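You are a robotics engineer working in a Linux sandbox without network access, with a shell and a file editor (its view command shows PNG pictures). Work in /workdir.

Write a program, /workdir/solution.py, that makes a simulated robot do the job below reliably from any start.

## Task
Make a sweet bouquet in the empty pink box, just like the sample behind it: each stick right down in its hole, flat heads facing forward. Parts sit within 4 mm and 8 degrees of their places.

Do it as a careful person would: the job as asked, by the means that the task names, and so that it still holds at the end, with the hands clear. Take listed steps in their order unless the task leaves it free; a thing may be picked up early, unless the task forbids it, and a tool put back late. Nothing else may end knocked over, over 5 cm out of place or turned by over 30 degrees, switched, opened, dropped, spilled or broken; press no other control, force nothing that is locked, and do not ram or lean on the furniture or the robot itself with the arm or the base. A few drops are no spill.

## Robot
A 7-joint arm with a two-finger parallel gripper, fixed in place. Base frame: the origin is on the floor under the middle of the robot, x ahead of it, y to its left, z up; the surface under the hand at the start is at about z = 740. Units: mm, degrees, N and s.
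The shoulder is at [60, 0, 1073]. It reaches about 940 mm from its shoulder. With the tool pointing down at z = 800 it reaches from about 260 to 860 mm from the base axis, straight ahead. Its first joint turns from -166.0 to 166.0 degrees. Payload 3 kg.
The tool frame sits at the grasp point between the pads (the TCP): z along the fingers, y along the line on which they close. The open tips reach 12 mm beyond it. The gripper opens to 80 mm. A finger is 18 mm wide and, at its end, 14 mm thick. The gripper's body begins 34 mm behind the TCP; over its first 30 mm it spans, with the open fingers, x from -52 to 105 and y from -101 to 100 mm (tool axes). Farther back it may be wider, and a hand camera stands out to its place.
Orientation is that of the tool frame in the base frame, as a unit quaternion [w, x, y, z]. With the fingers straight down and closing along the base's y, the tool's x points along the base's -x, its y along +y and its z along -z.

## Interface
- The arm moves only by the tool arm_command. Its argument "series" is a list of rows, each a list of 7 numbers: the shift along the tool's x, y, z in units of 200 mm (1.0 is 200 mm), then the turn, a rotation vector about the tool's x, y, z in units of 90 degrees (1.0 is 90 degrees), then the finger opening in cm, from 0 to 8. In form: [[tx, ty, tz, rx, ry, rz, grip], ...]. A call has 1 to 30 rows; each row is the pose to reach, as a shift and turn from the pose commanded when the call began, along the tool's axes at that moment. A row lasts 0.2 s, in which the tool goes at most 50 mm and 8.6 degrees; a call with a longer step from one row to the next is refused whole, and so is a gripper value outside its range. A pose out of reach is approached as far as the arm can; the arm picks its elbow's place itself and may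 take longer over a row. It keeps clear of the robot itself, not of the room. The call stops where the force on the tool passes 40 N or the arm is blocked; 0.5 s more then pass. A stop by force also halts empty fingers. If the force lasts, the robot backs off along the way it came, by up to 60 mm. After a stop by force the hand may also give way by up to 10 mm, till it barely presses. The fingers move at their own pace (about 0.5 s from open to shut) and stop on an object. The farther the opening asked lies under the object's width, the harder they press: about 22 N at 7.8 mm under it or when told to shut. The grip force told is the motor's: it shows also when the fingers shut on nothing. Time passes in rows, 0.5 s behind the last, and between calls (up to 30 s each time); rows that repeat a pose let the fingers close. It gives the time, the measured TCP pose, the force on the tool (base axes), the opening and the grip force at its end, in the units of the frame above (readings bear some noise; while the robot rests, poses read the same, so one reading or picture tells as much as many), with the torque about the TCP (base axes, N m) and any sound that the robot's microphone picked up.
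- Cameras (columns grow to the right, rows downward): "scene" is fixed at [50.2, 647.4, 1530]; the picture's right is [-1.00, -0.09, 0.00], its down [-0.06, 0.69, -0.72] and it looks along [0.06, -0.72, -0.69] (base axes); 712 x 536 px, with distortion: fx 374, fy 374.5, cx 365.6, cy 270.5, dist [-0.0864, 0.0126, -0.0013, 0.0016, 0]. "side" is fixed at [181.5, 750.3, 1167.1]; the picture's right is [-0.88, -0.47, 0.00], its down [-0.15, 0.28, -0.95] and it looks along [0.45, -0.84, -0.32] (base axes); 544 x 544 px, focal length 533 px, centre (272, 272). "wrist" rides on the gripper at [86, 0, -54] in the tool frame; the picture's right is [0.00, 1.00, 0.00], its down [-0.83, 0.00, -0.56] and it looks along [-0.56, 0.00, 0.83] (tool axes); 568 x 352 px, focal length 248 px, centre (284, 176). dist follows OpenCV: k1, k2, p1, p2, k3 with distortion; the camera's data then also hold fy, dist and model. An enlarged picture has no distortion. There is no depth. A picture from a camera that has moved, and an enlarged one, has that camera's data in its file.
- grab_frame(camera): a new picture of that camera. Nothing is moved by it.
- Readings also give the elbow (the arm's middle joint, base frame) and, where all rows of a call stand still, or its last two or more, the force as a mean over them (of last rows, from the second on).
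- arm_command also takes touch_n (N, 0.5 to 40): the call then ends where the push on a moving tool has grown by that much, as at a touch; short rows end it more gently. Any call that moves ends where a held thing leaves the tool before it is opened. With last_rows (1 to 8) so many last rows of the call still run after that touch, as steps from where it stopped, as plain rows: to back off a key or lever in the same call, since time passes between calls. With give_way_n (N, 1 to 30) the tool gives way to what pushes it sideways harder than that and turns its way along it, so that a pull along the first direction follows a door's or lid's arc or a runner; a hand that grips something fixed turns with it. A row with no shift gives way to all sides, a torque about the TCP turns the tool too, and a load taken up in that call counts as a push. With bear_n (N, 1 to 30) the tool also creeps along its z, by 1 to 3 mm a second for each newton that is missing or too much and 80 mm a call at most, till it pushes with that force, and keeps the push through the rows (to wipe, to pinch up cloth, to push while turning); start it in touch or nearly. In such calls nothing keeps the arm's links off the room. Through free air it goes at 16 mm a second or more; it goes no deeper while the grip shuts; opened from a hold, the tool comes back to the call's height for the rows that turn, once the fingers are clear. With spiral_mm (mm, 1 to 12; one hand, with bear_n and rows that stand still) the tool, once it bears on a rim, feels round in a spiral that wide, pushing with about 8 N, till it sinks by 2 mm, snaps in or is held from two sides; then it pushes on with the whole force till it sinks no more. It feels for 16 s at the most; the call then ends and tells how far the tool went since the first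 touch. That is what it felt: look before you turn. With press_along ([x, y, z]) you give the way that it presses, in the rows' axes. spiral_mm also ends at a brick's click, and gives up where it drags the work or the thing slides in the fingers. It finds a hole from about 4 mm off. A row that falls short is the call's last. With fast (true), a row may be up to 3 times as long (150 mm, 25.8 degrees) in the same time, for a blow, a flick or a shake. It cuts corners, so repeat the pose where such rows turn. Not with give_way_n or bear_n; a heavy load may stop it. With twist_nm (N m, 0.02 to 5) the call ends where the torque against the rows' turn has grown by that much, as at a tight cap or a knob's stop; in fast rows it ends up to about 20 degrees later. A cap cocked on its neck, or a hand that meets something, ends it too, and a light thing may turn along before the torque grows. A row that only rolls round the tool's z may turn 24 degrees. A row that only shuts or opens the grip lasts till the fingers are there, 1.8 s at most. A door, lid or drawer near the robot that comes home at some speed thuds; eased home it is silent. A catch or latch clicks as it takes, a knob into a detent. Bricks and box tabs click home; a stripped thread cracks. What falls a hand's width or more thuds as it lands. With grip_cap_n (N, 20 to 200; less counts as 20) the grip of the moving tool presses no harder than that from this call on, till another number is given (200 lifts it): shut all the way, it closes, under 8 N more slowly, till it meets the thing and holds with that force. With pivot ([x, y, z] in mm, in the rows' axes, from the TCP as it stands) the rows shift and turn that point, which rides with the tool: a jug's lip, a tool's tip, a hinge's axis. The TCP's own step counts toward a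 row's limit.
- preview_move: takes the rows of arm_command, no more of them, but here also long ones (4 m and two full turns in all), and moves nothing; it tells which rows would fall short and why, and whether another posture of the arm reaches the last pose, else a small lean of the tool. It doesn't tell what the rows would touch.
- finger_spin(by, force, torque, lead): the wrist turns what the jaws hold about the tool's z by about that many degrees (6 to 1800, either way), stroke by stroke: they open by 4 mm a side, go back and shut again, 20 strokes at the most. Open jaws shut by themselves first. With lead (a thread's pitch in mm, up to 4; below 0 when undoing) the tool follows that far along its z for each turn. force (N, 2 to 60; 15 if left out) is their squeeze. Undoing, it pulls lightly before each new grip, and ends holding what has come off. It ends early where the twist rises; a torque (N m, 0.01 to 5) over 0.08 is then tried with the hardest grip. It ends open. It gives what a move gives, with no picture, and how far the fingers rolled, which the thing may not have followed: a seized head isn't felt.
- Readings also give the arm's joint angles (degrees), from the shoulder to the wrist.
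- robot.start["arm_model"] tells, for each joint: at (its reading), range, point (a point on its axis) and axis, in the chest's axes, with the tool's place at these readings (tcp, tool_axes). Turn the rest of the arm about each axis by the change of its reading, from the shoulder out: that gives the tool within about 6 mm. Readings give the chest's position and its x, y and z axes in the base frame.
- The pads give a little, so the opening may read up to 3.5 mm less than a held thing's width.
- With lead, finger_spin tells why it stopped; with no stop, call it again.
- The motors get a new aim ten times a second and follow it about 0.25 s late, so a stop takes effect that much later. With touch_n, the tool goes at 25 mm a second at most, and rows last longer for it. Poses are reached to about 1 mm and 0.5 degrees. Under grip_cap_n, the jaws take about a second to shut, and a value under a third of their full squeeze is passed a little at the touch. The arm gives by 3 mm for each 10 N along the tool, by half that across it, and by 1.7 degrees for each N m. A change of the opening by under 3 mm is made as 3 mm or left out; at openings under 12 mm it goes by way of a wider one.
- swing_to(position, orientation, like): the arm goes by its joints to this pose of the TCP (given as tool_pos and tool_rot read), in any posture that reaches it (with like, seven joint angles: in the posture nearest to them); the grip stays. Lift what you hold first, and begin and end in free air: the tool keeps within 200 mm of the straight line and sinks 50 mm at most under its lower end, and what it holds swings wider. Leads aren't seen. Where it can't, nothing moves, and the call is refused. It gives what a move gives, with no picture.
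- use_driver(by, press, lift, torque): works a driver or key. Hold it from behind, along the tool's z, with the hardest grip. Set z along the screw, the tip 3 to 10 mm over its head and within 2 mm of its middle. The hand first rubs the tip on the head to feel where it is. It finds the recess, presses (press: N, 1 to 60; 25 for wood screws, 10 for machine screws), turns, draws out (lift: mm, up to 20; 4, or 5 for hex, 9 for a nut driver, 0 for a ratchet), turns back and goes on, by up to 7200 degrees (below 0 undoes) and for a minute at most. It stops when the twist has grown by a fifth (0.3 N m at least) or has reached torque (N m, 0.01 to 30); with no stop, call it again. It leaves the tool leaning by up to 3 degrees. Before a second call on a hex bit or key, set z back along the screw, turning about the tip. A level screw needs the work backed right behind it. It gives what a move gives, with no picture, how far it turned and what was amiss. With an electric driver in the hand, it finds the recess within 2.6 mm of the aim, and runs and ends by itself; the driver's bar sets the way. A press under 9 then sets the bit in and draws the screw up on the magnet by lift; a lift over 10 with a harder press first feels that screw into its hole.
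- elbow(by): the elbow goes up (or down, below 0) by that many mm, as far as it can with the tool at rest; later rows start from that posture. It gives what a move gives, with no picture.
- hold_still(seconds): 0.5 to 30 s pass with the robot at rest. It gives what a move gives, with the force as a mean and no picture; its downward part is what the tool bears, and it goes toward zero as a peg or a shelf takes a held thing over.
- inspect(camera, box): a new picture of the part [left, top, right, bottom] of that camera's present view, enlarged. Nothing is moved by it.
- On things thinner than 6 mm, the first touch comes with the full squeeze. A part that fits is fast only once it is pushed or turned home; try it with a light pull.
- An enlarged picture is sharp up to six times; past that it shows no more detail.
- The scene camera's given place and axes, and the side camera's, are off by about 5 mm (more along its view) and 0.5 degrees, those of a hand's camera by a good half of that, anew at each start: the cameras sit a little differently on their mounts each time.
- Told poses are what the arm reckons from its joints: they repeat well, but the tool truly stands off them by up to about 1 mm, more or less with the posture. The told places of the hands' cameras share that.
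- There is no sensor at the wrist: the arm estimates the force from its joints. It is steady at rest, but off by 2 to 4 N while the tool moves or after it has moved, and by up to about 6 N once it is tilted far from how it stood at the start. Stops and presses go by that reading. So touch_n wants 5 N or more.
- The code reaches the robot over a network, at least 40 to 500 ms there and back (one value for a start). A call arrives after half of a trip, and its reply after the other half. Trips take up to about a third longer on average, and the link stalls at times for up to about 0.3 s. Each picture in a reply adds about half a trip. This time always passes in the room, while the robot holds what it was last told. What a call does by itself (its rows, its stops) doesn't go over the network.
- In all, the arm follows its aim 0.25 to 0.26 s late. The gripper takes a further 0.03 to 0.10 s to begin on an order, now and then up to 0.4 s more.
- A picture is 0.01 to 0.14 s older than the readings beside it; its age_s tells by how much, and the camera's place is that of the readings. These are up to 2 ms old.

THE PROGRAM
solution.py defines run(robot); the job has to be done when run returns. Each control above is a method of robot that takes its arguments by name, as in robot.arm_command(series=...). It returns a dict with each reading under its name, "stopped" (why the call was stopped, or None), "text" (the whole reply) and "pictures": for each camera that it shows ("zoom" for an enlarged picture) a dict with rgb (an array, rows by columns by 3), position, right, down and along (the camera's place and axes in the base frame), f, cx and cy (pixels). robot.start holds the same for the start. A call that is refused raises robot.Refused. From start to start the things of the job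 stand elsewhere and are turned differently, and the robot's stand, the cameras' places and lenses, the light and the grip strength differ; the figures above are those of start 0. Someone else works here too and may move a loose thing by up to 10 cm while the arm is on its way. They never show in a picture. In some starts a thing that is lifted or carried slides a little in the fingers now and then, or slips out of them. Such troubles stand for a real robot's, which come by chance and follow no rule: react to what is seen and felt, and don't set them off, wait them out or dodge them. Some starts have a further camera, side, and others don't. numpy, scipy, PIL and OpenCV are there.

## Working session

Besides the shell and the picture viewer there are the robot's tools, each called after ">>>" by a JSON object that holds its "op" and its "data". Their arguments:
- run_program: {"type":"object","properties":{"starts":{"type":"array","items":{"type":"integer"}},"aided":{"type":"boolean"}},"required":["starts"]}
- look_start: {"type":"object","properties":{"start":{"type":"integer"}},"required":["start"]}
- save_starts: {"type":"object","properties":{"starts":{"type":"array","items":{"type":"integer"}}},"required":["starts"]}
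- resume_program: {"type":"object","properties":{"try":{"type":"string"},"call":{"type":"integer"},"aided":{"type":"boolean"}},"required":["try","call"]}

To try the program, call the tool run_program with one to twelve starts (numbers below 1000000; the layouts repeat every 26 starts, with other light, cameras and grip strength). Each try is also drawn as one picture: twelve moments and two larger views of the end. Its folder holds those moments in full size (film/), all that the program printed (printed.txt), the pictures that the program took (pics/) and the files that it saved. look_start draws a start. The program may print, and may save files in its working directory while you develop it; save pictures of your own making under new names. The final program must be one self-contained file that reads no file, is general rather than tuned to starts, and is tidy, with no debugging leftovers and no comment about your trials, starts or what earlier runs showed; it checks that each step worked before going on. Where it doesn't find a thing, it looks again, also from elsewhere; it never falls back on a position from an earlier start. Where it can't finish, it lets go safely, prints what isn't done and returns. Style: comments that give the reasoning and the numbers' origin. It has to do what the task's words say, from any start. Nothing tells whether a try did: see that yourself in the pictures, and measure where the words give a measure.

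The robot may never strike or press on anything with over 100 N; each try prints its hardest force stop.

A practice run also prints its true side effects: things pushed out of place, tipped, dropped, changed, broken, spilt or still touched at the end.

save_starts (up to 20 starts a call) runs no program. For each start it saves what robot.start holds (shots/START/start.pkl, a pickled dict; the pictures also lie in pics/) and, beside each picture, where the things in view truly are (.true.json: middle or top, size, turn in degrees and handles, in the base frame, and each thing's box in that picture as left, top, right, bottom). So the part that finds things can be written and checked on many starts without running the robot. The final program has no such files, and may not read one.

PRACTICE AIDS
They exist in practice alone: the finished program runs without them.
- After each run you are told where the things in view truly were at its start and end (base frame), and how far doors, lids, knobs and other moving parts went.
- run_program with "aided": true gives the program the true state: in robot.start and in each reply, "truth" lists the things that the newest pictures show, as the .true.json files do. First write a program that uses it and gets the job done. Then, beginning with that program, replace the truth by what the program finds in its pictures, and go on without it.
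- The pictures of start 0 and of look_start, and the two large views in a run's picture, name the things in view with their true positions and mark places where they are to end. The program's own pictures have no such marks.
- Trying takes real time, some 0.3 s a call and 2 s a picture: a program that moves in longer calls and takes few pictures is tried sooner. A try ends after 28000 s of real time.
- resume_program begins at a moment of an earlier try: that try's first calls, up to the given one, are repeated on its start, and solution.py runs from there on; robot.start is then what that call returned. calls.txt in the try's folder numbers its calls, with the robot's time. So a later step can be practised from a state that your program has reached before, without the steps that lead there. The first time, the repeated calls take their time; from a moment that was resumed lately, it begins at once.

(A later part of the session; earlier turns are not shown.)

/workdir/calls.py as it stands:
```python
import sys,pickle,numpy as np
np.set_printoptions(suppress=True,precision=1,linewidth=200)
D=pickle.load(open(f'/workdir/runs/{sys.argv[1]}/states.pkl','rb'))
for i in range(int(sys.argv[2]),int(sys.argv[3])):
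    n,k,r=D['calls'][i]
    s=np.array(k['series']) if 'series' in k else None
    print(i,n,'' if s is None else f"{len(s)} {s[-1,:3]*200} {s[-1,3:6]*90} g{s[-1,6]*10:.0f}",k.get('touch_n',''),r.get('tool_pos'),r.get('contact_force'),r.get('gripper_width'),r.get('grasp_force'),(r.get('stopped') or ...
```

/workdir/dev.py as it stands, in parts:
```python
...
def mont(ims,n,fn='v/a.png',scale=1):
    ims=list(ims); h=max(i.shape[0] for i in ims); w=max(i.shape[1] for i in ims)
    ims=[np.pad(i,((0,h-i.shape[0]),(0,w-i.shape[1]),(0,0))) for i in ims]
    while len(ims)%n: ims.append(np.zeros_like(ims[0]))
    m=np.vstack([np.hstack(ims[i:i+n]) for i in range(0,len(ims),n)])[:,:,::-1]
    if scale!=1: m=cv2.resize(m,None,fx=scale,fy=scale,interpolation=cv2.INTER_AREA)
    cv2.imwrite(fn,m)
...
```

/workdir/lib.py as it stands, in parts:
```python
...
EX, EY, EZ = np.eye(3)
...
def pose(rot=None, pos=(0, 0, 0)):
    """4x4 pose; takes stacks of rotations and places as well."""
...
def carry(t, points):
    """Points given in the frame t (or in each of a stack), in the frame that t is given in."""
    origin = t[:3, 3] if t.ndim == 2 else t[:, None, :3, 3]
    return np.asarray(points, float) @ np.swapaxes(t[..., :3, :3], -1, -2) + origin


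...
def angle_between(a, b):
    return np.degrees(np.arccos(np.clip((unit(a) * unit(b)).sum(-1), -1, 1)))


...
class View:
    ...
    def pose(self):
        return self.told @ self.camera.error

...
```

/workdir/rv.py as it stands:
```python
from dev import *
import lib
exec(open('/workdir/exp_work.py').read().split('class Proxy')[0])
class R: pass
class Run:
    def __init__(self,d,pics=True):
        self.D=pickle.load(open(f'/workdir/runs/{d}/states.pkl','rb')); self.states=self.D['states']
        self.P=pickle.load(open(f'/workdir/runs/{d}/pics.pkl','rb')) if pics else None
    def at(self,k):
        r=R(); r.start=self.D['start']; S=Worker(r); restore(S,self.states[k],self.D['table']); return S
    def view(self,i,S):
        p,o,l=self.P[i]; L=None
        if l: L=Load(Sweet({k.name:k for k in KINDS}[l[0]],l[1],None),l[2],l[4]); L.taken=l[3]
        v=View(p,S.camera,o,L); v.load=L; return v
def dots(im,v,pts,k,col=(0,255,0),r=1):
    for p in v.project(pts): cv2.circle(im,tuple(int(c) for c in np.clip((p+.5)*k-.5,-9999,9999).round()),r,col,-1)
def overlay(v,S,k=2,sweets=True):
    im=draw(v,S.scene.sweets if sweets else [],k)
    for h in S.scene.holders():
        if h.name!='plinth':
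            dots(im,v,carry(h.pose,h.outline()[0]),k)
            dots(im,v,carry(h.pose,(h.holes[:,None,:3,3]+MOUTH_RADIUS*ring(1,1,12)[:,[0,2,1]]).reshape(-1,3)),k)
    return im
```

```bash
cd /workdir && cat src/f_sweets.py; grep -n "def mont" -A12 dev.py lib.py | head -40
```

```text
# ---------------------------------------------------------------- finding the sweets

def blind_spots(view, sweet, others, holders):
    """Where a view tells nothing of a sweet: what lies before it, and what looks like it."""
    blind = view.hidden.copy()
    middle = sweet.pose[:3, 3]
    for other in others:
        nearer = np.linalg.norm(other.pose[:3, 3] - view.eye) < np.linalg.norm(middle - view.eye)
        if other is not sweet and (nearer or alike(other.colour, sweet.colour)):
            fill_hull(blind, view.project(carry(other.pose, other.kind.head)))
    for holder in holders:
        if holder.may_hide(middle, view.eye):
            fill_hull(blind, view.project(holder.corners()))
        elif sweet.colour == "pink":
            blind |= stripes(view, holder)
        if sweet.shade() == "ribbon" and holder.shade == "dark":
            block = np.zeros_like(blind)
            fill_hull(block, view.project(holder.corners()))
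            blind |= block > widened(view.mask("pink"), 3 * view.scale(middle))
    return cv2.dilate(blind, disc(2))


def stripes(view, holder):
    """The pink sides of a bouquet box in a view."""
    block, top = np.zeros((2,) + view.hidden.shape, np.uint8)
    if holder.shade == "white":
        fill_hull(block, view.project(holder.corners()))
        fill_hull(top, view.project(holder.corners()[4:]))
    return np.uint8(block > top)


def colour_share(sweet, views, blinds=None):
    """The share of the head that shows its colour, and how many views' worth of it is seen."""
    points = carry(sweet.pose, 0.75 * sweet.kind.head)
    hits = seen = 0
    for view, blind in zip(views, blinds or [view.hidden for view in views]):
        if view.frames(sweet.pose[:3, 3], 20):
            pixels = view.project(points)
            clear = view.sample(blind, pixels, outside=1) < 0.5
            seen += clear.mean()
            hits += (clear * view.sample(view.patch(sweet.shade(), view.scale(sweet.pose[:3, 3])), pixels)).mean()
    return hits / max(seen, 0.01), seen


def colour_around(sweet, views, blinds):
    """The share of a head's surroundings that has its colour too, as on a cloth."""
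    hits = seen = 0
    for view, blind in zip(views, blinds):
        inner, outer = blind.copy(), np.zeros_like(blind)
        fill_hull(inner, view.project(carry(sweet.pose, 1.3 * sweet.kind.head)))
        fill_hull(outer, view.project(carry(sweet.pose, 2 * sweet.kind.head)))
        hits, seen = hits + view.mask(sweet.colour)[outer > inner].sum(), seen + (outer > inner).sum()
    return hits / max(seen, 1)


def head_outline(view, sweet):
    """Points of the head that make its outline in a view, and the outward normals there."""
    hulls = []
    for part in sweet.kind.parts:
        pixels = view.project(carry(sweet.pose, part))
        order = cv2.convexHull(pixels.astype(np.float32), returnPoints=False)[:, 0]
        order = np.append(order, order[0])
        sides = np.diff(pixels[order], axis=0)
        hulls.append((part[order], pixels[order[1:]], unit(sides[:, ::-1] * [1, -1]), sides))
    found = []
    for points, _, normals, sides in hulls:
        lengths = np.r_[0, np.cumsum(np.linalg.norm(sides, axis=1))]
        along = np.linspace(0, lengths[-1], 80 // (len(hulls) + 1), endpoint=False)
        points = np.stack([np.interp(along, lengths, column) for column in points.T], 1)
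        normals = normals[np.clip(np.searchsorted(lengths, along, "right") - 1, 0, len(normals) - 1)]
        beyond = view.project(carry(sweet.pose, points)) + 2 * normals
        outer = np.all([((beyond[:, None] - ends) * out).sum(-1).max(1) > 0 for _, ends, out, _ in hulls], 0)
        found.append((points[outer], normals[outer]))
    return [np.vstack(column) for column in zip(*found)]


def last_of(profiles, offsets):
    """Where profiles best fit a step from one down to nothing, and whether they do."""
    sums = np.cumsum(profiles - 0.5, axis=1)
    last = sums.argmax(1)
    return offsets[last] + (offsets[1] - offsets[0]) / 2, (sums.max(1) > 0.4) & (sums.max(1) > sums[:, -1] + 0.4)


def head_edges(view, sweet, blind, reach):
    """The sharpest steps of colour near the head's outline that have none of its colour just
    beyond them. The colour itself may end up to 3 mm sooner, where the rim is glossy."""
    points, normals = head_outline(view, sweet)
    pixels = view.project(carry(sweet.pose, points))
    scale = view.scale(sweet.pose[:3, 3])
    band = int(2 * max(3 * scale, 2))
    own, offsets = view.across(view.patch(sweet.shade(), scale), pixels, normals, reach * scale + 1 + band / 2)
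    steps = np.linalg.norm(slope(view.across(view.log, pixels, normals, offsets[-1])[0]), axis=-1)
    sums = np.cumsum(own, axis=1) / band
    within, beyond = sums[:, band:-band] - sums[:, :-2 * band], sums[:, 2 * band:] - sums[:, band:-band]
    scores = np.sqrt(steps[:, band:-band]) * (0.3 + np.minimum(within, 0.4)) * np.minimum(1.2 - beyond, 1)
    shift, strength = peaks(scores, offsets[band:-band])
    found = pixels + shift[:, None] * normals
    clear = view.sample(blind, pixels, outside=1) < 0.5
    good = clear & (strength > 0.07) & (view.sample(blind, found, outside=1) < 0.5)
    return points[good], found[good], normals[good], clear.sum()


def stick_edges(view, sweet, blind, reach):
    """Points on the stick's middle line: between two edges that face each other at the
    stick's width. The last is the tip, with its normal along the stick, if that is seen."""
    kind = sweet.kind
    end = kind.reach - (HOLE_DEPTH + 4 if sweet.holder else -reach - 5)
    heights = -np.arange(kind.neck + 3, max(end, kind.neck + 4), 1.0)
    places = carry(sweet.pose, heights[:, None] * EZ)
    pixels, scale = view.project(places), view.scale(places)
    along = view.project(places - sweet.pose[:3, 2]) - pixels
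    normals = unit(along[:, ::-1] * [1, -1])
    blue, offsets = view.across(view.log[..., 2], pixels, normals, (reach + 4) * scale.max())
    rise = slope(ndimage.uniform_filter1d(blue, 3, axis=0))
    rows, columns = np.indices(rise.shape)
    half = 2 * np.maximum(0.9 * STICK_RADIUS * scale, 1.3)[:, None]
    left, right = (ndimage.map_coordinates(rise, [rows, columns + side * half], order=1) for side in (-1, 1))
    paired = (np.abs(left - right) - np.abs(left + right)) * (np.abs(offsets) < reach * scale[:, None] + 1)
    shift, strength = peaks(ndimage.uniform_filter1d(paired, 5, axis=0), offsets)
    cover = blind.copy()
    fill_hull(cover, view.project(carry(sweet.pose, 1.1 * kind.head)))
    clear = (view.sample(cover, pixels, outside=1) < 0.5) & (np.linalg.norm(along, axis=1) > 0.3 * scale)
    body = clear & (heights > 3 - kind.reach) & (rows[:, 0] % 3 == 0)
    good = body & (strength > 0.02)
    found = [heights[good, None] * EZ, (pixels + shift[:, None] * normals)[good], normals[good]]
    near = heights < reach + 8 - kind.reach
    if not sweet.holder and good.sum() >= 3 and clear[near].all():
        line = paired[near][:, np.abs(offsets - np.median(shift[good][-6:])) < 1.1].max(1)
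        (height,), (sure,) = last_of(np.clip(line / np.median(strength[good][-6:]), 0, 1)[None], heights[near])
        if sure:
            tip = kind.tip, view.project(carry(sweet.pose, height * EZ)), unit(along[-1])
            found = [np.vstack([column] + 4 * [row]) for column, row in zip(found, tip)]
    return (*found, body.sum())


def fit_sweet(sweet, views, blinds, anchor, leeway, reaches=(6, 4, 2.5, 2)):
    """Fits a sweet to its outlines. It is expected within `leeway` (three in mm, three in
    degrees) of its present pose, along and about the axes of the frame `anchor`. Gives the
    shares of the head's outline and of the stick that are found where they should be."""
    start, x = inverse(anchor) @ sweet.pose, np.zeros(7)
    leeway = np.r_[leeway, 0.5]         # the last: by how many pixels a colour may spread
    near = list(zip(views, blinds))

    def placed(x):
        return anchor @ pose(turn(x[3:6]), x[:3]) @ start

    def misses(x, found, spread):
        place = placed(x)
        return np.concatenate([[]] + [
            (((view.project(carry(place, points)) - pixels) * normals).sum(1) + spread) / view.scale(place[:3, 3])
            for (view, _), (points, pixels, normals, _) in zip(near, found)])

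    for reach in reaches:
        heads = [head_edges(view, sweet, blind, reach) for view, blind in near]
        sticks = [stick_edges(view, sweet, blind, reach) for view, blind in near]

        def cost(x):
            """Outlines share their faults, so each point counts as if it were good to 2 mm."""
            off = np.r_[misses(x, heads, x[6]), misses(x, sticks, 0)] / (reach / 4)
            return np.r_[np.sign(off) * np.sqrt(np.log1p(off ** 2)) * reach / 8, x / leeway]

        x = least_squares(cost, x, max_nfev=15).x
        sweet.pose = placed(x)
    return [(np.abs(misses(x, found, spread)) < 1.3).sum() / max(sum(edges[3] for edges in found), 1)
            for found, spread in ((heads, x[6]), (sticks, 0))]


def stick_in_hand(view, load):
    """The grip that lays a held stick on the grey line that a view shows against wood;
    None if there is no such line. A sweet turns in the pads by some 6
    degrees about their line of closing, and by 2 otherwise."""
    kind, across = load.sweet.kind, load.taken[:3, :2]
    units = lattice(span(-3, 3, 0.06), span(-3, 3, 0.06))
    spread = np.linalg.cholesky(across.T @ np.diag([2, 6, 2]) ** 2 @ across)
    grips = pose(turn(units @ spread.T @ across.T)) @ load.taken
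    prior = view.tool @ load.taken
    ray = unit(carry(prior, kind.tip) - view.eye) @ prior[:3, :3]
    line = -span(kind.neck + 4, kind.reach, 2)[:, None] * EZ
    # seen aslant, a stick ends in the rim of its chamfered tip
    places = carry(view.tool @ grips, np.r_[line, line[-1:] + TIP_RADIUS * ray[2] * unit(ray * (1, 1, 0))])
    pixels = view.project(places)
    steps, pixels, scale = np.diff(pixels, axis=1), (pixels[:, 1:] + pixels[:, :-1]) / 2, view.scale(places[:, 1:])
    aside = unit(steps.sum(1, keepdims=True))[..., ::-1] * (1, -1) * (STICK_RADIUS * scale)[..., None]
    grey = -view.tone[..., 0] - view.tone[..., 1]       # 0.5 on a stick, 0.15 at most on wood
    sides = [view.sample(grey, pixels + 0.5 * side * aside) - view.sample(grey, pixels + 1.8 * side * aside) for side in (-1, 1)]
    blind = widened(view.fingers, 4)
    fill_hull(blind, view.project(carry(prior, 1.15 * kind.head)))
    lengths = np.linalg.norm(steps, axis=-1) / scale * (1 - view.sample(blind, pixels, outside=1))
    evidence = ((np.clip(np.minimum(*sides) / 0.3, 0, 1) - 0.35) * lengths).sum(1)
    best = np.argmax(evidence - (units ** 2).sum(1) / 8)
    if evidence[best] < 5:
        return None
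    last = np.flatnonzero(lengths[best] > 0)[-1]
    end, way = pixels[best, last], unit(steps[best].sum(0))
    beyond = end + np.outer(span(2, 5, 1), way) * scale[best, last]
    ends = (not view.sample(blind, beyond, outside=1).any()
            and view.sample(grey, beyond).mean() < 0.8 * np.median(view.sample(grey, pixels[best, -8:])))
    # The line is known to 0.6 mm and its end, if that is seen, to 1.5 mm. Where this says
    # little of the turn, the odds decide: most sweets stay as they were taken.
    off = (pixels[:, last] - end) @ np.array([ends * way / 1.5, way[::-1] * (1, -1) / 0.6]).T / scale[best, last]
    return grips[np.argmin((off ** 2).sum(1) + 2 * np.log1p(9 * (units ** 2).sum(1)))]


def search_sample(sample, views, top, box):
    """The sample's sweets hide its top, so it is found by them: as the pose near the box
    that has the most heads over its holes, at the height of whichever kind. A head is a
    patch of its own size; a larger patch of that colour counts for nothing."""
    step, half, border = 5.0, 700.0, 28
    maps = []
    for kind in KINDS:
        cells = level_grid(box.pose[:3, 3], half, step, top + kind.reach - HOLE_DEPTH)
        shares = [hits / (seen + 1) for hits, seen in (plan_view(views, [colour], cells) for colour in kind.colours)]
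        maps.append(np.max([ndimage.gaussian_filter(share, 1.2) - ndimage.gaussian_filter(share, 7)
                            for share in shares], 0).astype(np.float32))
    inner, best = len(cells) - 2 * border, (0, None)
    for yaw in range(0, 360, 4):
        sample.pose, score = pose(turn(yaw * EZ)), 0
        for hole in range(len(sample.holes)):
            index = [border + np.rint(sample.seat(hole, kind)[:2, 3] / step).astype(int) for kind in KINDS]
            score = score + np.max([image[y:y + inner, x:x + inner] for image, (x, y) in zip(maps, index)], 0)
        if score.max() > best[0]:
            row, column = np.unravel_index(score.argmax(), score.shape)
            best = (score.max(), shifted(sample.pose, (*cells[border + row, border + column, :2], top)))
    sample.pose = best[1] if best[0] > 3 else None      # a clear head counts about 0.5


def stray_heads(views, known, holders, table):
    """Places where several views agree on a patch of colour that no known thing explains.
    Gives colours and places, the surest first."""
    found = []
    for colour in COLOURS:
        patches = []
        for view in views:
            explained = view.hidden.copy()
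            for sweet in known:
                if alike(sweet.colour, colour):
                    fill_hull(explained, view.project(carry(sweet.pose, 1.25 * sweet.kind.head)))
            for holder in holders * (colour == "pink"):
                explained |= cv2.dilate(stripes(view, holder), disc(2))
            scale = view.f / (view.eye[2] - table.z)
            patch = np.uint8(view.patch(colour, scale) > explained)
            patches.append(cv2.morphologyEx(patch, cv2.MORPH_OPEN, disc(3 * scale)))
        cores = [cv2.GaussianBlur(patch.astype(np.float32), (0, 0), 7 * view.f / (view.eye[2] - table.z))
                 for patch, view in zip(patches, views)]
        for patch, view in zip(patches, views):
            rays = view.rays(cv2.connectedComponentsWithStats(patch)[3][1:])
            for ray in rays[rays[:, 2] < -0.4]:
                places = view.eye + ((table.z + np.arange(4, 190, 2) - view.eye[2]) / ray[2])[:, None] * ray
                votes, seen = np.sum([(other.sample(core, other.project(places)), other.shows(other.project(places)))
                                      for other, core in zip(views, cores)], 0)
                room = np.min([table.inside(places), table.pillar_distance(places) + 10,
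                               REACH - np.linalg.norm(places[:, :2], axis=1)]
                              + [holder.distance(places) - 2 for holder in holders], 0)
                score = (votes - 0.2 * seen) * (room > 0)
                if score.max() > 0.7:       # two clear views give about 1.2
                    found.append((score.max(), colour, places[score.argmax()]))
    return [entry[1:] for entry in sorted(found, key=lambda entry: -entry[0])]


def stick_directions(kind, middle, views, holders, table):
    """The ways from a head's middle along which the views show a thin white line, and which
    do not lead through the table or a block's side: the best three, 10 degrees apart or more."""
    azimuth, slant = np.radians(lattice(np.arange(0, 360, 3), np.arange(-84, 45, 4))).T
    ways = np.c_[np.cos(slant) * np.cos(azimuth), np.cos(slant) * np.sin(azimuth), np.sin(slant)]
    points = middle + ways[:, None] * np.linspace(kind.neck + 6, kind.reach - 3, 12)[:, None]
    possible = points[:, -1, 2] > table.z - 5
    for holder in holders:
        possible &= (holder.distance(points).min(1) > -4) | (ways[:, 2] < -0.7)
    ways, points, hits, seen = ways[possible], points[possible], 0, 0
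    for view in views:
        if view.frames(middle, 30):
            scale = view.scale(middle)
            lines = cv2.morphologyEx(-view.tone[..., 1], cv2.MORPH_TOPHAT, disc(4 * scale + 1))
            lines = cv2.GaussianBlur(np.clip(lines * 5, 0, 1) * (1 - view.any_of(COLOURS)), (0, 0), 1.5 * scale)
            blind = view.hidden.copy()
            for holder in holders:
                if holder.may_hide(middle, view.eye):
                    fill_hull(blind, view.project(holder.corners()))
            pixels = view.project(points)
            shown = view.sample(widened(blind, 2 * scale), pixels, outside=1) < 0.5
            hits, seen = hits + shown * view.sample(lines, pixels), seen + shown
    score, found = np.sqrt(hits / (seen + 0.5) + np.zeros(points.shape[:2])).sum(1), []
    while len(found) < 3 and score.max(initial=0) > 0:
        found.append(ways[score.argmax()])
        score[angle_between(ways, found[-1]) < 10] = 0
    return found
dev.py:8:def mont(ims,n,fn='v/a.png',scale=1):
dev.py-9-    ims=list(ims); h=max(i.shape[0] for i in ims); w=max(i.shape[1] for i in ims)
dev.py-10-    ims=[np.pad(i,((0,h-i.shape[0]),(0,w-i.shape[1]),(0,0))) for i in ims]
dev.py-11-    while len(ims)%n: ims.append(np.zeros_like(ims[0]))
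dev.py-12-    m=np.vstack([np.hstack(ims[i:i+n]) for i in range(0,len(ims),n)])[:,:,::-1]
dev.py-13-    if scale!=1: m=cv2.resize(m,None,fx=scale,fy=scale,interpolation=cv2.INTER_AREA)
dev.py-14-    cv2.imwrite(fn,m)
dev.py-15-PAL=dict(wood=(90,70,40),dark=(40,20,20),white=(220,220,220),gold=(200,150,0),yellow=(255,255,0),red=(255,0,0),pink=(255,130,200),purple=(140,0,220),blue=(0,80,255),green=(0,200,0),orange=(255,120,0))
dev.py-16-def labels(v):
dev.py-17-    im=np.zeros_like(v.rgb)
dev.py-18-    for k,c in PAL.items(): im[v.mask(k)>0]=c
dev.py-19-    im[v.hidden>0]=im[v.hidden>0]//2+np.array([0,60,60],np.uint8)
dev.py-20-    return im
```

```bash
cd /workdir && cat > t.py <<'E'
from rv import *
r=Run('029_start123'); S=r.at(6)
ims=[]
for i in (56,57,58,59,60,61,62,63):
    v=r.view(i,S); im=cv2.resize(r.P[i][0]['rgb'],None,fx=1,fy=1) 
    if v.load:
        L=v.load; tool=v.tool if hasattr(v,'tool') else None
    ims.append(np.ascontiguousarray(im))
mont(ims,3,'v/a.png')
E
python t.py && python calls.py 029_start123 186 212 | cut -c1-200
```

```text
186 arm_command 27 [ -0.8  72.  148.9] [ 67.7  34.2 -90.1] g35  [350.8, -163.0, 809.1] [-0.7, 1.1, -0.3] 34.7 0.2  []
187 grab_frame   None None None None  []
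188 arm_command 4 [ 0.9 -3.5  0.7] [-3.1  0.   3.9] g35  [353.5, -165.6, 808.9] [-0.2, 2.2, 0.8] 34.7 0.1  []
189 arm_command 22 [ 0.1 -0.2 59.9] [0. 0. 0.] g35 8.0 [337.5, -197.9, 761.7] [-0.9, 3.4, 1.0] 34.7 0.0  []
190 arm_command 1 [0. 0. 0.] [0. 0. 0.] g0  [337.5, -197.8, 761.7] [-0.9, 3.8, 1.0] 25.7 26.0  []
191 arm_command 6 [ 31.6  -0.3 -41.3] [-0. -0.  0.] g0  [337.7, -197.3, 814.0] [-0.4, -0.2, -0.5] 25.7 25.9  []
192 arm_command 30 [ -37.9 -290.6 -178.1] [-31.4  12.  164.6] g0  [659.3, -207.1, 933.5] [-0.5, 0.9, -0.3] 25.4 26.6  []
193 arm_command 1 [ 0.5  3.  -2.3] [0.1 0.3 2.1] g0  [662.1, -207.1, 934.9] [-1.4, 1.0, 0.3] 25.4 26.2  []
194 grab_frame   None None None None  []
195 arm_command 4 [52.1 -2.  49.8] [-1.  -9.8  2. ] g0  [662.3, -167.5, 875.1] [-0.4, 1.2, -1.5] 25.4 25.9  []
196 grab_frame   None None None None  []
197 arm_command 4 [ 9.2  1.9 11.7] [ 0.1 -0.   0.1] g0  [663.0, -164.3, 860.3] [-0.8, 1.7, 0.5] 25.4 26.1  []
198 arm_command 29 [24.6  3.7 30.7] [-0. -0.  0.] g0 6.0 [664.4, -161.0, 846.8] [-0.8, 1.9, 0.5] 25.4 25.4 stopped in row 14: the force on the tool []
199 arm_command 20 [16.   2.4 19.9] [-0. -0. -0.] g0 6.0 [664.1, -160.9, 846.8] [-1.0, 1.9, 0.5] 25.4 25.3 stopped in row 5: the force on the tool  []
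200 arm_command 3 [ -8.7  -1.3 -10.8] [-0. -0. -0.] g0  [663.9, -164.0, 859.7] [-0.6, 2.1, -1.1] 25.4 25.7  []
201 arm_command 5 [-69.1   3.4 -52. ] [ 0.  -0.1  0. ] g0  [662.7, -208.1, 935.1] [-0.8, 2.8, 0.0] 25.4 25.1  []
202 grab_frame   None None None None  []
203 arm_command 4 [59.8 -5.1 40.3] [-2.5  9.8  0.3] g0  [662.9, -167.8, 874.7] [-0.9, 0.0, -0.2] 25.4 25.8  []
204 grab_frame   None None None None  []
205 arm_command 3 [ 7.   0.9 13.1] [-0.   0.1 -0.1] g0  [663.1, -164.1, 860.4] [-0.6, 1.5, -1.3] 25.4 25.6  []
206 arm_command 29 [18.9  2.2 34.6] [ 0.1 -0.   0. ] g0 6.0 [663.4, -159.8, 842.8] [-0.2, 1.1, 1.6] 25.4 25.8 stopped in row 16: the force on the tool []
207 arm_command 17 [10.2  1.2 18.8] [-0. -0. -0.] g0 6.0 [663.4, -160.1, 842.6] [-0.5, 0.6, 1.7] 25.4 26.1 stopped in row 5: the force on the tool  []
208 arm_command 17 [10.2  1.2 18.6] [-0. -0. -0.] g0 15.0 [664.0, -154.5, 821.9] [-1.1, 1.2, 1.0] 25.4 26.2  []
209 arm_command 1 [0. 0. 0.] [0. 0. 0.] g35  [664.0, -154.5, 821.9] [-0.6, 1.9, -0.4] 35.5 0.0  []
210 arm_command 6 [  0.  -0. -60.] [ 0. -0. -0.] g35  [676.8, -143.3, 878.8] [-1.9, 1.2, -0.3] 35.5 0.0  []
211 grab_frame   None None None None  []
```

View /workdir/v/a.png

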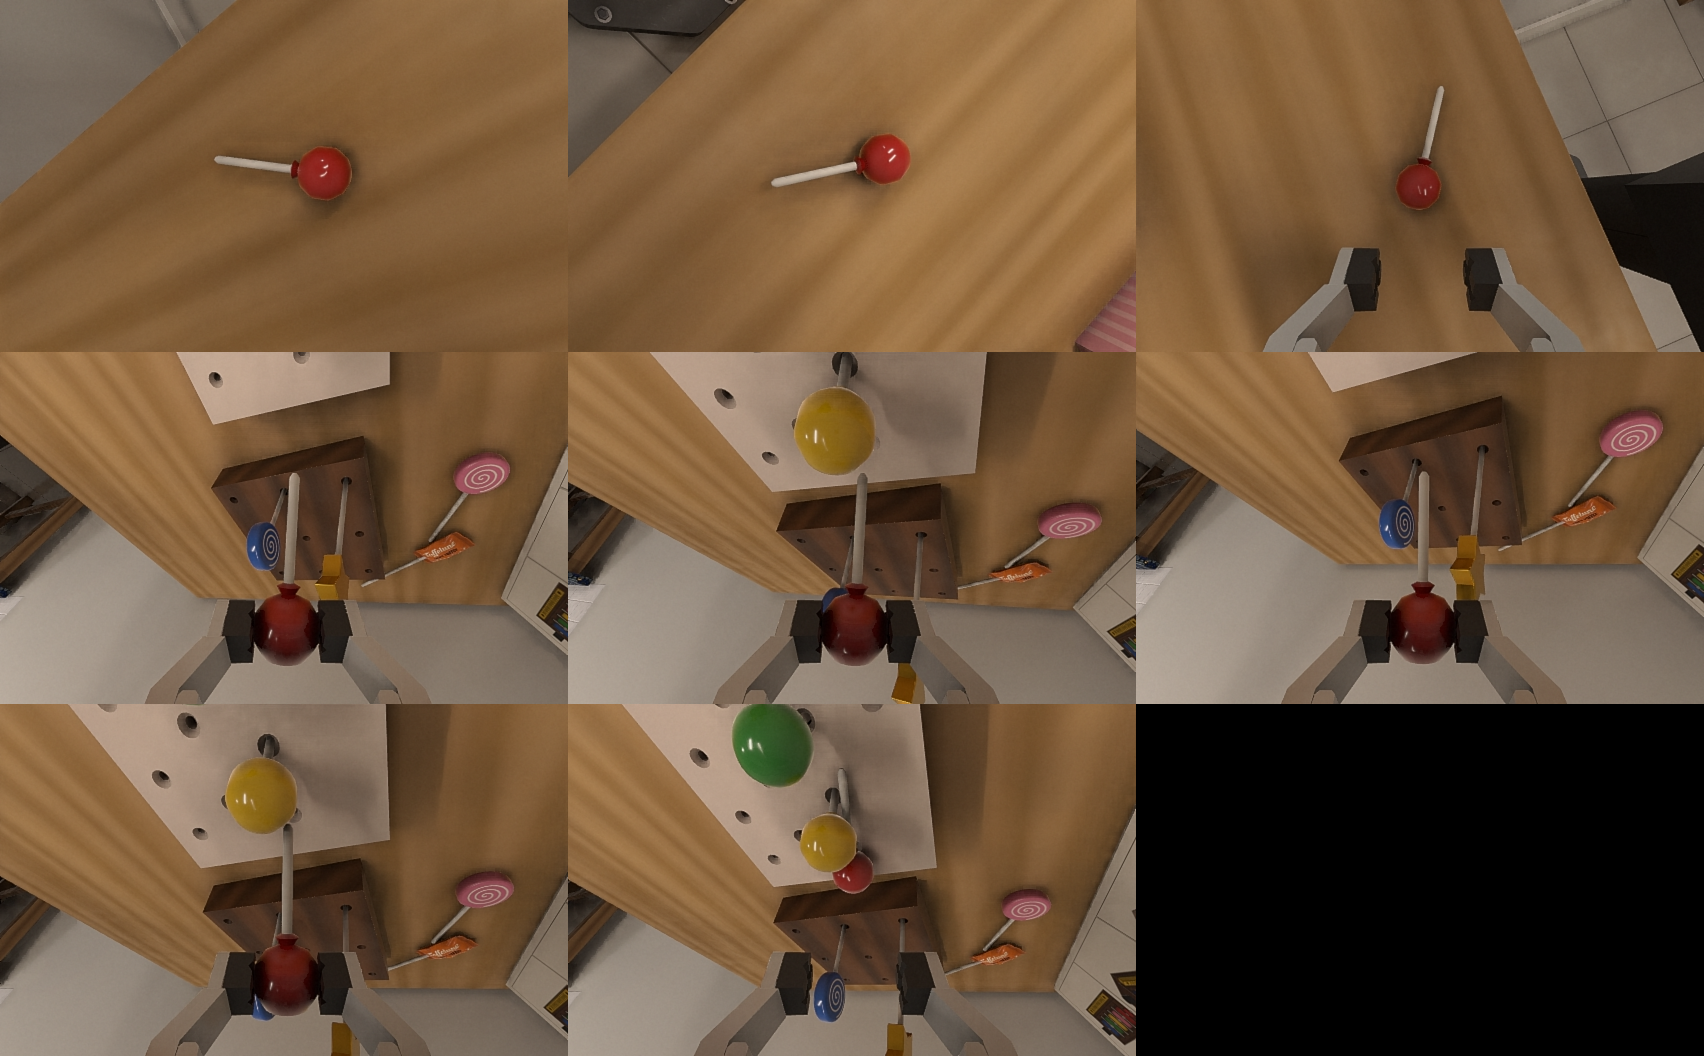

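```bash
cd /workdir && cat src/h_scene.py
```

```text
# ---------------------------------------------------------------- what is known of the scene

class Scene:
    """The table and the things on it, as the pictures have shown them so far."""

    def __init__(self, model):
        self.model, self.table = model, None
        # A stick left quite upright may fall into its hole's corner, 4.5 mm off at a tall
        # one's middle. Leaned a little, it rests against a side, as those in the fan do.
        self.box, self.sample, self.stands = bouquet_box("box", 0.7 * PLAY), bouquet_box("sample"), []
        self.sweets = []        # those of the kit, wherever they are
        self.pattern = []       # those of the sample

    def holders(self):
        found = [holder for holder in (self.box, *self.stands, self.sample) if holder.pose is not None]
        return found + [plinth(self.sample)] if self.sample.pose is not None else found

    def obstacles(self, without=(), also=()):
        sweets = [sweet for sweet in (*self.sweets, *self.pattern, *also) if sweet not in without]
        return Obstacles(self.model, self.table, self.holders(), sweets)

    def free_holes(self, holder):
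        taken = {sweet.hole for sweet in self.sweets + self.pattern if sweet.holder is holder}
        return [hole for hole in range(len(holder.holes)) if hole not in taken]

    def wanted(self, hole):
        """The sample's sweet in a hole."""
        return next((sweet for sweet in self.pattern if sweet.hole == hole), None)

    def placed(self, sweet):
        return sweet.holder is self.box and str(sweet) == str(self.wanted(sweet.hole))

    def unfilled(self):
        filled = {sweet.hole for sweet in self.sweets if self.placed(sweet)}
        return sorted(sweet.hole for sweet in self.pattern if sweet.hole not in filled)

    def kit(self):
        """The sweets that may be moved: those of the sample's sorts that are not in place yet."""
        sorts = {str(self.wanted(hole)) for hole in self.unfilled()}
        return [sweet for sweet in self.sweets if str(sweet) in sorts and not self.placed(sweet)]

    def refit_holder(self, holder, views, reaches=(4, 2, 1.5), **options):
        """Fits a block anew, with the sweets in it. It is left as it was if it does not fit
        (False) or is not in view (None)."""
        before = holder.pose
        share = fit_holder(holder, views, reaches, self.free_holes(holder), **options)
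        if share is None or share < 0.25:
            holder.pose = before
            return None if share is None else False
        for sweet in self.sweets:
            if sweet.holder is holder:
                sweet.pose = holder.pose @ inverse(before) @ sweet.pose
        return True

    def find_box(self, views):
        """Other white patches (the card, the sample) have no holes: the box's are 0.2 to 0.5 darker."""
        places = [snap_to_holes(self.box, place, views)
                  for place in search_holder(self.box, views, self.table.z + self.box.size[2])]
        contrasts = [np.percentile(hole_contrast(self.box, place, views), 70) for place in places]
        self.box.pose = places[int(np.argmax(contrasts))] if max(contrasts, default=0) > 0.1 else None
        if self.box.pose is not None and not self.refit_holder(self.box, views, (8, 4, 2)):
            self.box.pose = None

    def find_stands(self, views):
        """A stand is nearly square, so only the fit of its rims tells which way it lies."""
        for place in search_holder(stand(), views, self.table.z + stand().size[2]):
            if self.table.inside(place[:3, 3]) > 50 and all(other.distance(place[:3, 3]) > 50 for other in self.holders()):
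                blocks = stand(), stand()
                for block, yaw in zip(blocks, (0, 90)):
                    block.pose = snap_to_holes(block, place @ pose(turn(yaw * EZ)), views)
                shares = [fit_holder(block, views, (4, 2, 1.5)) or 0 for block in blocks]
                if max(shares) > 0.25:
                    self.stands.append(blocks[int(np.argmax(shares))])

    def blind(self, view, sweet):
        return blind_spots(view, sweet, self.sweets + self.pattern, self.holders())

    def clear_views(self, sweet, views):
        """The views that show the most of a sweet, eight at the most, and their blind spots."""
        rated = []
        for view in views:
            if view.frames(sweet.pose[:3, 3], 10):
                blind = self.blind(view, sweet)
                rated.append((colour_share(sweet, [view], [blind])[1] * view.scale(sweet.pose[:3, 3]), view, blind))
        rated = sorted(rated, key=lambda entry: -entry[0])[:8]
        return [entry[1] for entry in rated], [entry[2] for entry in rated]

    def lying_flat(self, sweet):
        """The pose near a sweet's in which it lies flat on the table or a block, if there is one."""
        middle, up = sweet.pose[:3, 3], sweet.pose[:3, 2]
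        levels = [self.table.z] + [holder.pose[2, 3] for holder in self.holders()]
        gaps = np.array(levels) + sweet.kind.half[1] - middle[2]
        gap = gaps[np.abs(gaps).argmin()]
        if abs(gap) < 3 and sweet.kind is BALL:
            return shifted(sweet.pose, gap * EZ)
        if abs(gap) < 3 and abs(up[2]) < 0.04 and abs(sweet.pose[2, 1]) > 0.96:
            return frame_of(up * (1, 1, 0), sweet.pose[2, 1] * EZ, middle + gap * EZ)
        return None

    def refit(self, sweet, views, blinds, loosely=False):
        """Fits a sweet within what its support leaves free. Gives how well it fits, from 0
        to 1 (true ones score over 0.3), or None if too little of it is in view. For a sweet
        that is known, a third of its colour will do, as glare may take the rest."""
        def coloured():
            return min(1, colour_share(sweet, views, blinds)[0] * (1 if loosely else 3))

        if colour_share(sweet, views, blinds)[1] < 0.4:
            return None
        if sweet.holder:        # a stick is loose in its hole by 2 degrees, about the hole's middle
            anchor = sweet.holder.pose @ sweet.holder.holes[sweet.hole] @ pose(pos=-HOLE_DEPTH / 2 * EZ)
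            spin = 20 if len(views) > 1 else 3      # one view hardly shows how a face is turned
            return fit_sweet(sweet, views, blinds, anchor, (0.7, 0.7, 1, 1.5, 1.5, spin))[0] * coloured()
        leeway = (10, 10, 10, 15, 15, 15) if loosely else (4, 4, 1, 1.5, 1.5, 5)
        outline, stick = fit_sweet(sweet, views, blinds, pose(pos=sweet.pose[:3, 3]), leeway)
        flat = self.lying_flat(sweet)
        if flat is not None:
            sweet.pose, tilt = flat, 2 if sweet.kind is BALL else 0.2
            fit_sweet(sweet, views, blinds, pose(pos=flat[:3, 3]), (4, 4, 0.1, tilt, tilt, 5), (2.5, 2))
        return outline * coloured() * min(1, 0.3 + stick)

    def rate(self, sweet, views):
        """Fits a sweet that is only supposed so far, from other beginnings too if need be."""
        views, blinds = self.clear_views(sweet, views)
        slides = [] if sweet.holder else [pose(pos=side * sweet.kind.half[2] / 2 * EZ) for side in (-1, 1)]
        spins = [] if sweet.kind is BALL else [pose(turn(angle * EZ)) for angle in (-50, 50, 90)]
        best = (0, sweet.pose)
        for place in sweet.pose @ np.array([np.eye(4), *slides, *spins]):
            sweet.pose = place
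            if best[0] < 0.45 and colour_share(sweet, views, blinds)[0] > 0.3:
                quality = self.refit(sweet, views, blinds, loosely=True) or 0
                best = max(best, (quality, sweet.pose), key=lambda entry: entry[0])
        sweet.pose = best[1]
        return best[0] and best[0] * (1 - colour_around(sweet, views, blinds)) ** 2

    def admit(self, supposed, views, into, least=0.25):
        """Takes up the supposed sweets that fit and have their place to themselves, best
        first; a stick in a hole is likelier than a loose one."""
        def crowded(sweet):
            return any(np.linalg.norm((sweet.pose - other.pose)[:3, 3]) < (22 if alike(sweet.colour, other.colour) else 10)
                       or sweet.holder and (sweet.holder, sweet.hole) == (other.holder, other.hole)
                       for other in self.sweets + self.pattern)

        supposed = [sweet for sweet in supposed if not crowded(sweet)]
        for sweet in supposed:
            sweet.quality = self.rate(sweet, views)
        for sweet in sorted(supposed, key=lambda sweet: -sweet.quality - 0.15 * bool(sweet.holder)):
            if sweet.quality > least and not crowded(sweet):
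                into.append(sweet)

    def read_holes(self, holder, views, into):
        """Supposes each sort in each free hole. Sweets that are known hide others, so it
        is done till nothing more turns up."""
        count = -1
        while count < len(into):
            count = len(into)
            supposed = [Sweet(kind, colour, holder.seat(hole, kind), holder, hole)
                        for hole in self.free_holes(holder) for kind, colour in SORTS]
            self.admit([sweet for sweet in supposed if colour_share(sweet, views)[0] > 0.2], views, into)

    def bearers(self, colour, middle, views):
        """The sweets that a head of this colour at this place may belong to."""
        supposed = []
        for kind in [kind for kind in KINDS if colour in kind.colours]:
            supposed += [Sweet(kind, colour, frame_of(-way, EZ, middle))
                         for way in stick_directions(kind, middle, views, self.holders(), self.table)]
            supposed += [Sweet(kind, colour, holder.seat(hole, kind), holder, hole)
                         for holder in (self.box, *self.stands) for hole in self.free_holes(holder)
                         if np.linalg.norm(holder.seat(hole, kind)[:3, 3] - middle) < 10]
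        return supposed

    def find_strays(self, views):
        heads = []
        for colour, middle in stray_heads(views, self.sweets + self.pattern, self.holders(), self.table):
            if all(other != colour or np.linalg.norm(middle - place) > 15 for other, place in heads):
                heads.append((colour, middle))
        self.admit([sweet for head in heads for sweet in self.bearers(*head, views)], views, self.sweets)

    def review(self, sweet, views):
        """Decides anew, with close views, what a loose head belongs to, if to a sweet at all."""
        self.sweets.remove(sweet)
        count = len(self.sweets)
        self.admit([sweet] + self.bearers(sweet.colour, sweet.pose[:3, 3], views), views, self.sweets,
                   0.25 if sweet.kind is BOW else 0.35)
        del self.sweets[count + 1:]
        for found in self.sweets[count:]:
            found.seen_close = True

    def find_sweets(self, views):
        """Keeps the known sweets that are still in their places and looks for the others."""
        for sweet in list(self.sweets):
            quality = self.refit(sweet, *self.clear_views(sweet, views))
            if quality is not None and quality < 0.2:
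                self.sweets.remove(sweet)
        for _ in range(2):
            for holder in (self.box, *self.stands):
                self.read_holes(holder, views, self.sweets)
            self.find_strays(views)

    def lacking(self, load=None):
        """The sorts of the sample of which the kit has shown too few."""
        held = [load.sweet] if load else []
        wanted, found = (Counter(map(str, sweets)) for sweets in (self.pattern, self.sweets + held))
        return list(wanted - found)


class Unfinished(Exception):
    """The job cannot be carried on."""


class Surprise(Exception):
    """Something is not as the scene has it, near a place or else at the work in hand."""

    def __init__(self, message, place=None):
        super().__init__(message)
        self.place = place


class Surveyor:
    """Takes the camera about and keeps the scene up to date."""

    def __init__(self, robot):
        self.robot, self.arm, self.camera = robot, Arm(robot), Camera(robot.start["pictures"]["wrist"])
        self.scene = Scene(self.arm.model)

    def picture(self, target=None, width=None):
        """The wrist camera's whole view, or so many mm of it round a target."""
        camera, arm = self.camera, self.arm
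        if width is None:
            picture = self.robot.grab_frame(camera="wrist")["pictures"]["wrist"]
        else:
            local = carry(inverse(arm.measured() @ MOUNT), target)
            half = camera.size / 2 * np.clip(width * camera.f / local[2] / camera.size[0], 1 / 6, 1)
            middle = np.clip(camera.centre + camera.f * local[:2] / local[2], half, camera.size - half)
            box = np.rint(np.r_[middle - half, middle + half]).astype(int).tolist()
            picture = self.robot.inspect(camera="wrist", box=box)["pictures"]["zoom"]
        return View(picture, camera, arm.width(), arm.load)

    def travel(self, goal, obstacles):
        """Goes to a pose by a clear way; False if there is none."""
        way = find_way(self.arm, obstacles, self.arm.aim, goal, self.arm.span(), self.arm.load)
        for station in way or []:
            if not self.arm.move(station):
                if self.arm.reading["stopped"]:
                    raise Surprise(f"the arm was stopped on its way ({self.arm.reading['stopped']})", self.arm.aim[:3, 3])
                return False
        if way:
            self.arm.settle()
        return way is not None

    def look(self, target, distance, direction=EZ, width=None):
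        """A list with one view of the target, or with none if the camera cannot get there."""
        obstacles = self.scene.obstacles()
        for tool in view_poses(self.arm, obstacles, target, distance, unit(direction))[:12:3]:
            if self.travel(tool, obstacles):
                return [self.picture(target, width)]
        return []

    def look_round(self, target, distance, width, count, first=0, slant=30):
        """Views of a target from evenly spread sides."""
        bearings = heading(-target) + first + (np.arange(count) - (count - 1) / 2) * 360 / max(count, 3)
        return [view for bearing in bearings
                for view in self.look(target, distance, turn(bearing * EZ) @ turn(slant * EY) @ EZ, width)]

    def close_views(self, sweet, first=0):
        return self.look_round(carry(sweet.pose, sweet.kind.tip / 3), 250, 300, 2, first, 25)

    def first_look(self):
        """Nothing is known of the room yet but that the way back toward the base is free. From
        there, three views of 98 degrees each, 50 apart, show the table and its walls."""
        views = [View(self.robot.start["pictures"]["wrist"], self.camera, self.arm.width())]
        outward = self.arm.aim[:3, 3] * (1, 1, 0)
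        place = 330 * unit(outward) + (TABLE_Z + 380) * EZ
        self.arm.move(pose(self.arm.aim[:3, :3], place))
        for aside in (-50, 0, 50):
            self.arm.move(pose(turn((heading(outward) + aside) * EZ) @ DOWN, place))
            views.append(self.picture())
        self.scene.table = Table(views, TABLE_Z)
        if not self.scene.table.found:
            raise Unfinished("the table was not found")
        return views

    def tour(self, attempt):
        """Views from above of the table round the box, every 190 mm; each attempt has its
        own places and goes farther. From 430 mm the hand passes over all that is not yet known."""
        table, box = self.scene.table, self.scene.box
        middle = 650 * unit(self.arm.aim[:3, 3] * (1, 1, 0)) if box.pose is None else box.pose[:3, 3] * (1, 1, 0)
        steps = 190 * (np.arange(-4, 5) + 0.5 * (attempt % 2))
        around = lattice(steps + 63 * (attempt // 2), steps, [0]) @ table.axes.T
        targets = middle + around[np.linalg.norm(around, axis=1) < 450 + 100 * attempt] + table.z * EZ
        radius = np.linalg.norm(targets[:, :2], axis=1)
        wanted = (radius > 420) & (radius < 950) & (table.inside(targets) > 60) & (table.pillar_distance(targets) > -80)
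        targets, views = list(targets[wanted]), []
        while targets:
            target = targets.pop(int(np.argmin(np.linalg.norm(targets - self.arm.aim[:3, 3], axis=1))))
            views += self.look(target, 430)
        return views

    def calibrate(self, views):
        """The box's holes, seen from all sides, tell how the camera really sits."""
        box = self.scene.box
        close = self.look_round(box.pose[:3, 3], 290, 340, 4)
        if self.scene.refit_holder(box, views + close, (8, 4, 4, 2, 1.5, 1.5), calibrate=True):
            self.scene.table.z = box.pose[2, 3] - box.size[2]
        return close

    def read_sample(self, views):
        scene, sample = self.scene, self.scene.sample
        search_sample(sample, views, scene.table.z + PLINTH_HEIGHT + sample.size[2], scene.box)
        if sample.pose is None:
            return []
        middle, close = carry(sample.pose, 50 * EZ), []
        for aside in (-25, 25):
            close += self.look(middle, 330, sample.pose[:3, :3] @ turn(aside * EY) @ (0, -0.6, 1), 420)
        scene.pattern.clear()
        scene.refit_holder(sample, views + close, (8, 4, 2))
        scene.read_holes(sample, views + close, scene.pattern)
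        return close

    def survey(self, near=None):
        """Finds all that the job needs, looking again from elsewhere for what is lacking.
        Where a place is given, it looks there first."""
        scene = self.scene
        first = scene.table is None
        views = self.first_look() if first else []
        for attempt in range(0 if near is None else -1, 4):
            if first and scene.box.pose is None:
                scene.find_box(views)
            views += self.tour(attempt) if attempt >= 0 else self.look_round(near * (1, 1, 0) + scene.table.z * EZ, 430, None, 3, slant=18)
            if first:
                scene.table = Table(views, scene.table.z)
            for holder in (scene.box, *scene.stands):
                if holder.pose is not None and scene.refit_holder(holder, views, (6, 3, 1.5), known=not first) is False:
                    holder.pose = None
            scene.stands = [block for block in scene.stands if block.pose is not None]
            scene.sweets = [sweet for sweet in scene.sweets if not sweet.holder or sweet.holder.pose is not None]
            if scene.box.pose is None:
                scene.find_box(views)
            if scene.box.pose is None:
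                continue
            if not self.camera.calibrated:
                views += self.calibrate(views)
                self.camera.calibrated = True
                scene.table = Table(views, scene.table.z)
            scene.find_stands(views)
            if first and (attempt or scene.free_holes(scene.sample)):
                views += self.read_sample(views)
            scene.table.set_pillars(scene.holders(), scene.sweets)
            scene.find_sweets(views)
            for sweet in [sweet for sweet in scene.sweets if not sweet.holder and not sweet.seen_close]:
                views += self.close_views(sweet, 90 * attempt)
                scene.review(sweet, views)
            if scene.lacking(self.arm.load):
                scene.find_sweets(views)
            scene.table.set_pillars(scene.holders(), scene.sweets)
            if not scene.lacking(self.arm.load) and not (first and scene.free_holes(scene.sample)):
                return views
        if scene.box.pose is None or not scene.pattern:
            raise Unfinished("the empty box or the sample was not found")
        return views
```

```bash
cd /workdir && cat > t.py <<'E'
from rv import *
r=Run('029_start123',False)
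for k in (5,6,7):
    S=r.at(k)
    for s in S.scene.sweets:
        if not s.holder: print(k,s,s.pose[:3,3].round(1),'tip',carry(s.pose,s.kind.tip).round(1),'slope',round(90-angle_between(s.pose[:3,2],EZ),1),round(s.quality,2))
E
python t.py; sed -n 1,110p src/c_things.py
```

```text
5 blue swirl [674.2 146.8 782.8] tip [631.9  56.2 782.8] slope 0.0 0.91
5 pink swirl [ 777.3 -297.7  746.8] tip [ 739.1 -390.1  746.8] slope -0.0 0.88
5 orange toffee [729.3 216.3 747.8] tip [722.1  75.  747.8] slope -0.0 0.81
5 orange toffee [ 753.3 -405.5  747.8] tip [ 643.4 -494.6  748. ] slope -0.1 0.85
5 red ball [ 501.1 -286.1  754.4] tip [ 466.7 -340.6  754.8] slope -0.3 0.75
6 blue swirl [674.2 146.8 782.8] tip [631.9  56.2 782.8] slope 0.0 0.91
6 pink swirl [ 777.3 -297.7  746.8] tip [ 739.1 -390.1  746.8] slope -0.0 0.88
6 orange toffee [729.3 216.3 747.8] tip [722.1  75.  747.8] slope -0.0 0.81
6 orange toffee [ 753.3 -405.5  747.8] tip [ 643.4 -494.6  748. ] slope -0.1 0.85
6 red ball [ 337.7 -198.1  754.4] tip [ 308.2 -249.3  728.5] slope 23.6 0.83
7 blue swirl [673.8 145.9 782.8] tip [631.5  55.3 782.8] slope 0.0 0.91
7 pink swirl [ 777.1 -298.8  746.8] tip [ 738.4 -391.   746.8] slope 0.0 0.88
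7 orange toffee [728.1 214.5 747.8] tip [720.9  73.2 747.8] slope 0.0 0.81
7 orange toffee [ 752.9 -405.9  747.8] tip [ 643.4 -495.5  747.9] slope -0.0 0.85
7 red ball [ 657.1 -160.9  799.4] tip [ 650.9 -174.5  736.7] slope 76.6 0.62

# ---------------------------------------------------------------- the things of the job
# All sizes are in mm and were measured on the kit itself in enlarged pictures.

TABLE_Z = 740.0             # told; the calibration on the box refines it
REACH = 1020.0              # from the base's axis; nothing farther off can be fetched
STICK_RADIUS = 2.25
TIP_RADIUS = 1.7
HOLE_DEPTH = 30.0
PLINTH_HEIGHT = 34.0        # the sample stands on one
MOUTH_RADIUS = 5.2          # the holes are countersunk
PLAY = 2.6                  # degrees by which a stick can lean toward each side of its square hole


def ring(rx, rz, count=32):
    a = np.arange(count) * 2 * np.pi / count
    return np.c_[rx * np.cos(a), np.zeros(count), rz * np.sin(a)]


def both_faces(points, half):
    return np.r_[points + half * EY, points - half * EY]


def ball_head():
    k = np.arange(300) + 0.5            # a golden-angle spiral covers a sphere evenly
    z = 1 - k / 150
    return [13.6 * np.c_[np.sqrt(1 - z * z) * np.cos(2.4 * k), np.sqrt(1 - z * z) * np.sin(2.4 * k), z]]


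def swirl_head():
    layers = [(20, 0), (20, 3), (19.2, 5), (17, 6), (11, 6), (4, 6)]
    return [np.vstack([both_faces(ring(r, r, int(2.4 * r)), half) for r, half in layers])]


def toffee_head():
    """A pillow: full thickness in the middle, flat at the seams."""
    u, v = lattice(span(-1, 1, 0.25), span(-1, 1, 0.15)).T
    half = 0.5 + 6.5 * np.sqrt(1 - u ** 2) * (1 - v ** 2) ** 0.8
    x, z = u * (15.5 + v ** 2), 28.5 * v
    return [np.r_[np.c_[x, half, z], np.c_[x, -half, z]]]


def star_head():
    """Five kites round the middle."""
    kite = np.array([[0, 0, 0], [-7, 0, 9.7], [0, 0, 24.2], [7, 0, 9.7], [0, 0, 0]])
    kite = np.vstack([kite[:-1] + s * np.diff(kite, axis=0) for s in (0, 0.33, 0.67)])
    return [np.r_[kite, both_faces(kite, 6)] @ turn(72 * k * EY) for k in range(5)]


def bow_head():
    loops = [ring(10, 9, 20) + side * 12.5 * EX for side in (-1, 1)]
    return [np.r_[loop, both_faces(loop, 6.5)] for loop in loops] + [both_faces(ring(4, 7, 8), 8)]


class Kind:
    """A sort of sweet. Its frame is in the middle of the head: z up the stick, y out of the
    flat face. `reach` is the way from there to the stick's tip; the head is given as convex
    parts."""

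    def __init__(self, name, colours, reach, parts):
        self.name, self.colours, self.reach, self.parts = name, colours, reach, parts
        head = np.vstack(parts)
        self.head = head[np.unique(np.round(head / 4), axis=0, return_index=True)[1]]
        self.half = np.abs(head).max(0)
        self.tip = -reach * EZ
        self.neck = -head[:, 2].min()
        stick = span(-reach + STICK_RADIUS, -self.neck, 4)[:, None] * EZ
        # the whole sweet as small balls (x, y, z, radius), for clearances
        self.body = np.r_[np.c_[self.head, np.full(len(self.head), 0.3)],
                          np.c_[stick, np.full(len(stick), STICK_RADIUS)]]


BALL = Kind("ball", ("red", "yellow", "green", "purple"), 64.5, ball_head())
SWIRL = Kind("swirl", ("blue", "pink"), 100.0, swirl_head())
BOW = Kind("bow", ("pink",), 46.0, bow_head())
TOFFEE = Kind("toffee", ("orange",), 141.5, toffee_head())
STAR = Kind("star", ("gold",), 140.0, star_head())
KINDS = (BALL, SWIRL, BOW, TOFFEE, STAR)
SORTS = [(kind, colour) for kind in KINDS for colour in kind.colours]


class Holder:
    """A block with holes. Its frame is in the middle of its top, with -y to the front. A
    hole's frame is in its mouth, with z out of it and y as the holder's."""

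    def __init__(self, name, size, holes, shade):
        self.name, self.size, self.shade = name, np.array(size, float), shade
        self.holes = np.array([pose(turn(fan * EY), (x, y, 0)) for x, y, fan in holes])
        self.pose = None

    def seat(self, hole, kind):
        """The pose of a sweet that stands right down in a hole and faces forward."""
        return self.pose @ self.holes[hole] @ pose(pos=(kind.reach - HOLE_DEPTH) * EZ)

    def rows(self):
        """The holes row by row, from the front."""
        return [list(row) for _, row in itertools.groupby(range(len(self.holes)), lambda hole: self.holes[hole, 1, 3])]

    def distance(self, points):
        """Signed distance from the block."""
        local = (points - self.pose[:3, 3]) @ self.pose[:3, :3] + self.size[2] / 2 * EZ
        return box_distance(np.abs(local) - self.size / 2)

    def corners(self):
        """The four lower corners, then the four upper ones."""
        x, y, z = self.size
        return carry(self.pose, lattice([-z, 0], [-y / 2, y / 2], [-x / 2, x / 2])[:, ::-1])

    def may_hide(self, point, eye):
        """False if both lie outside the same face."""
```

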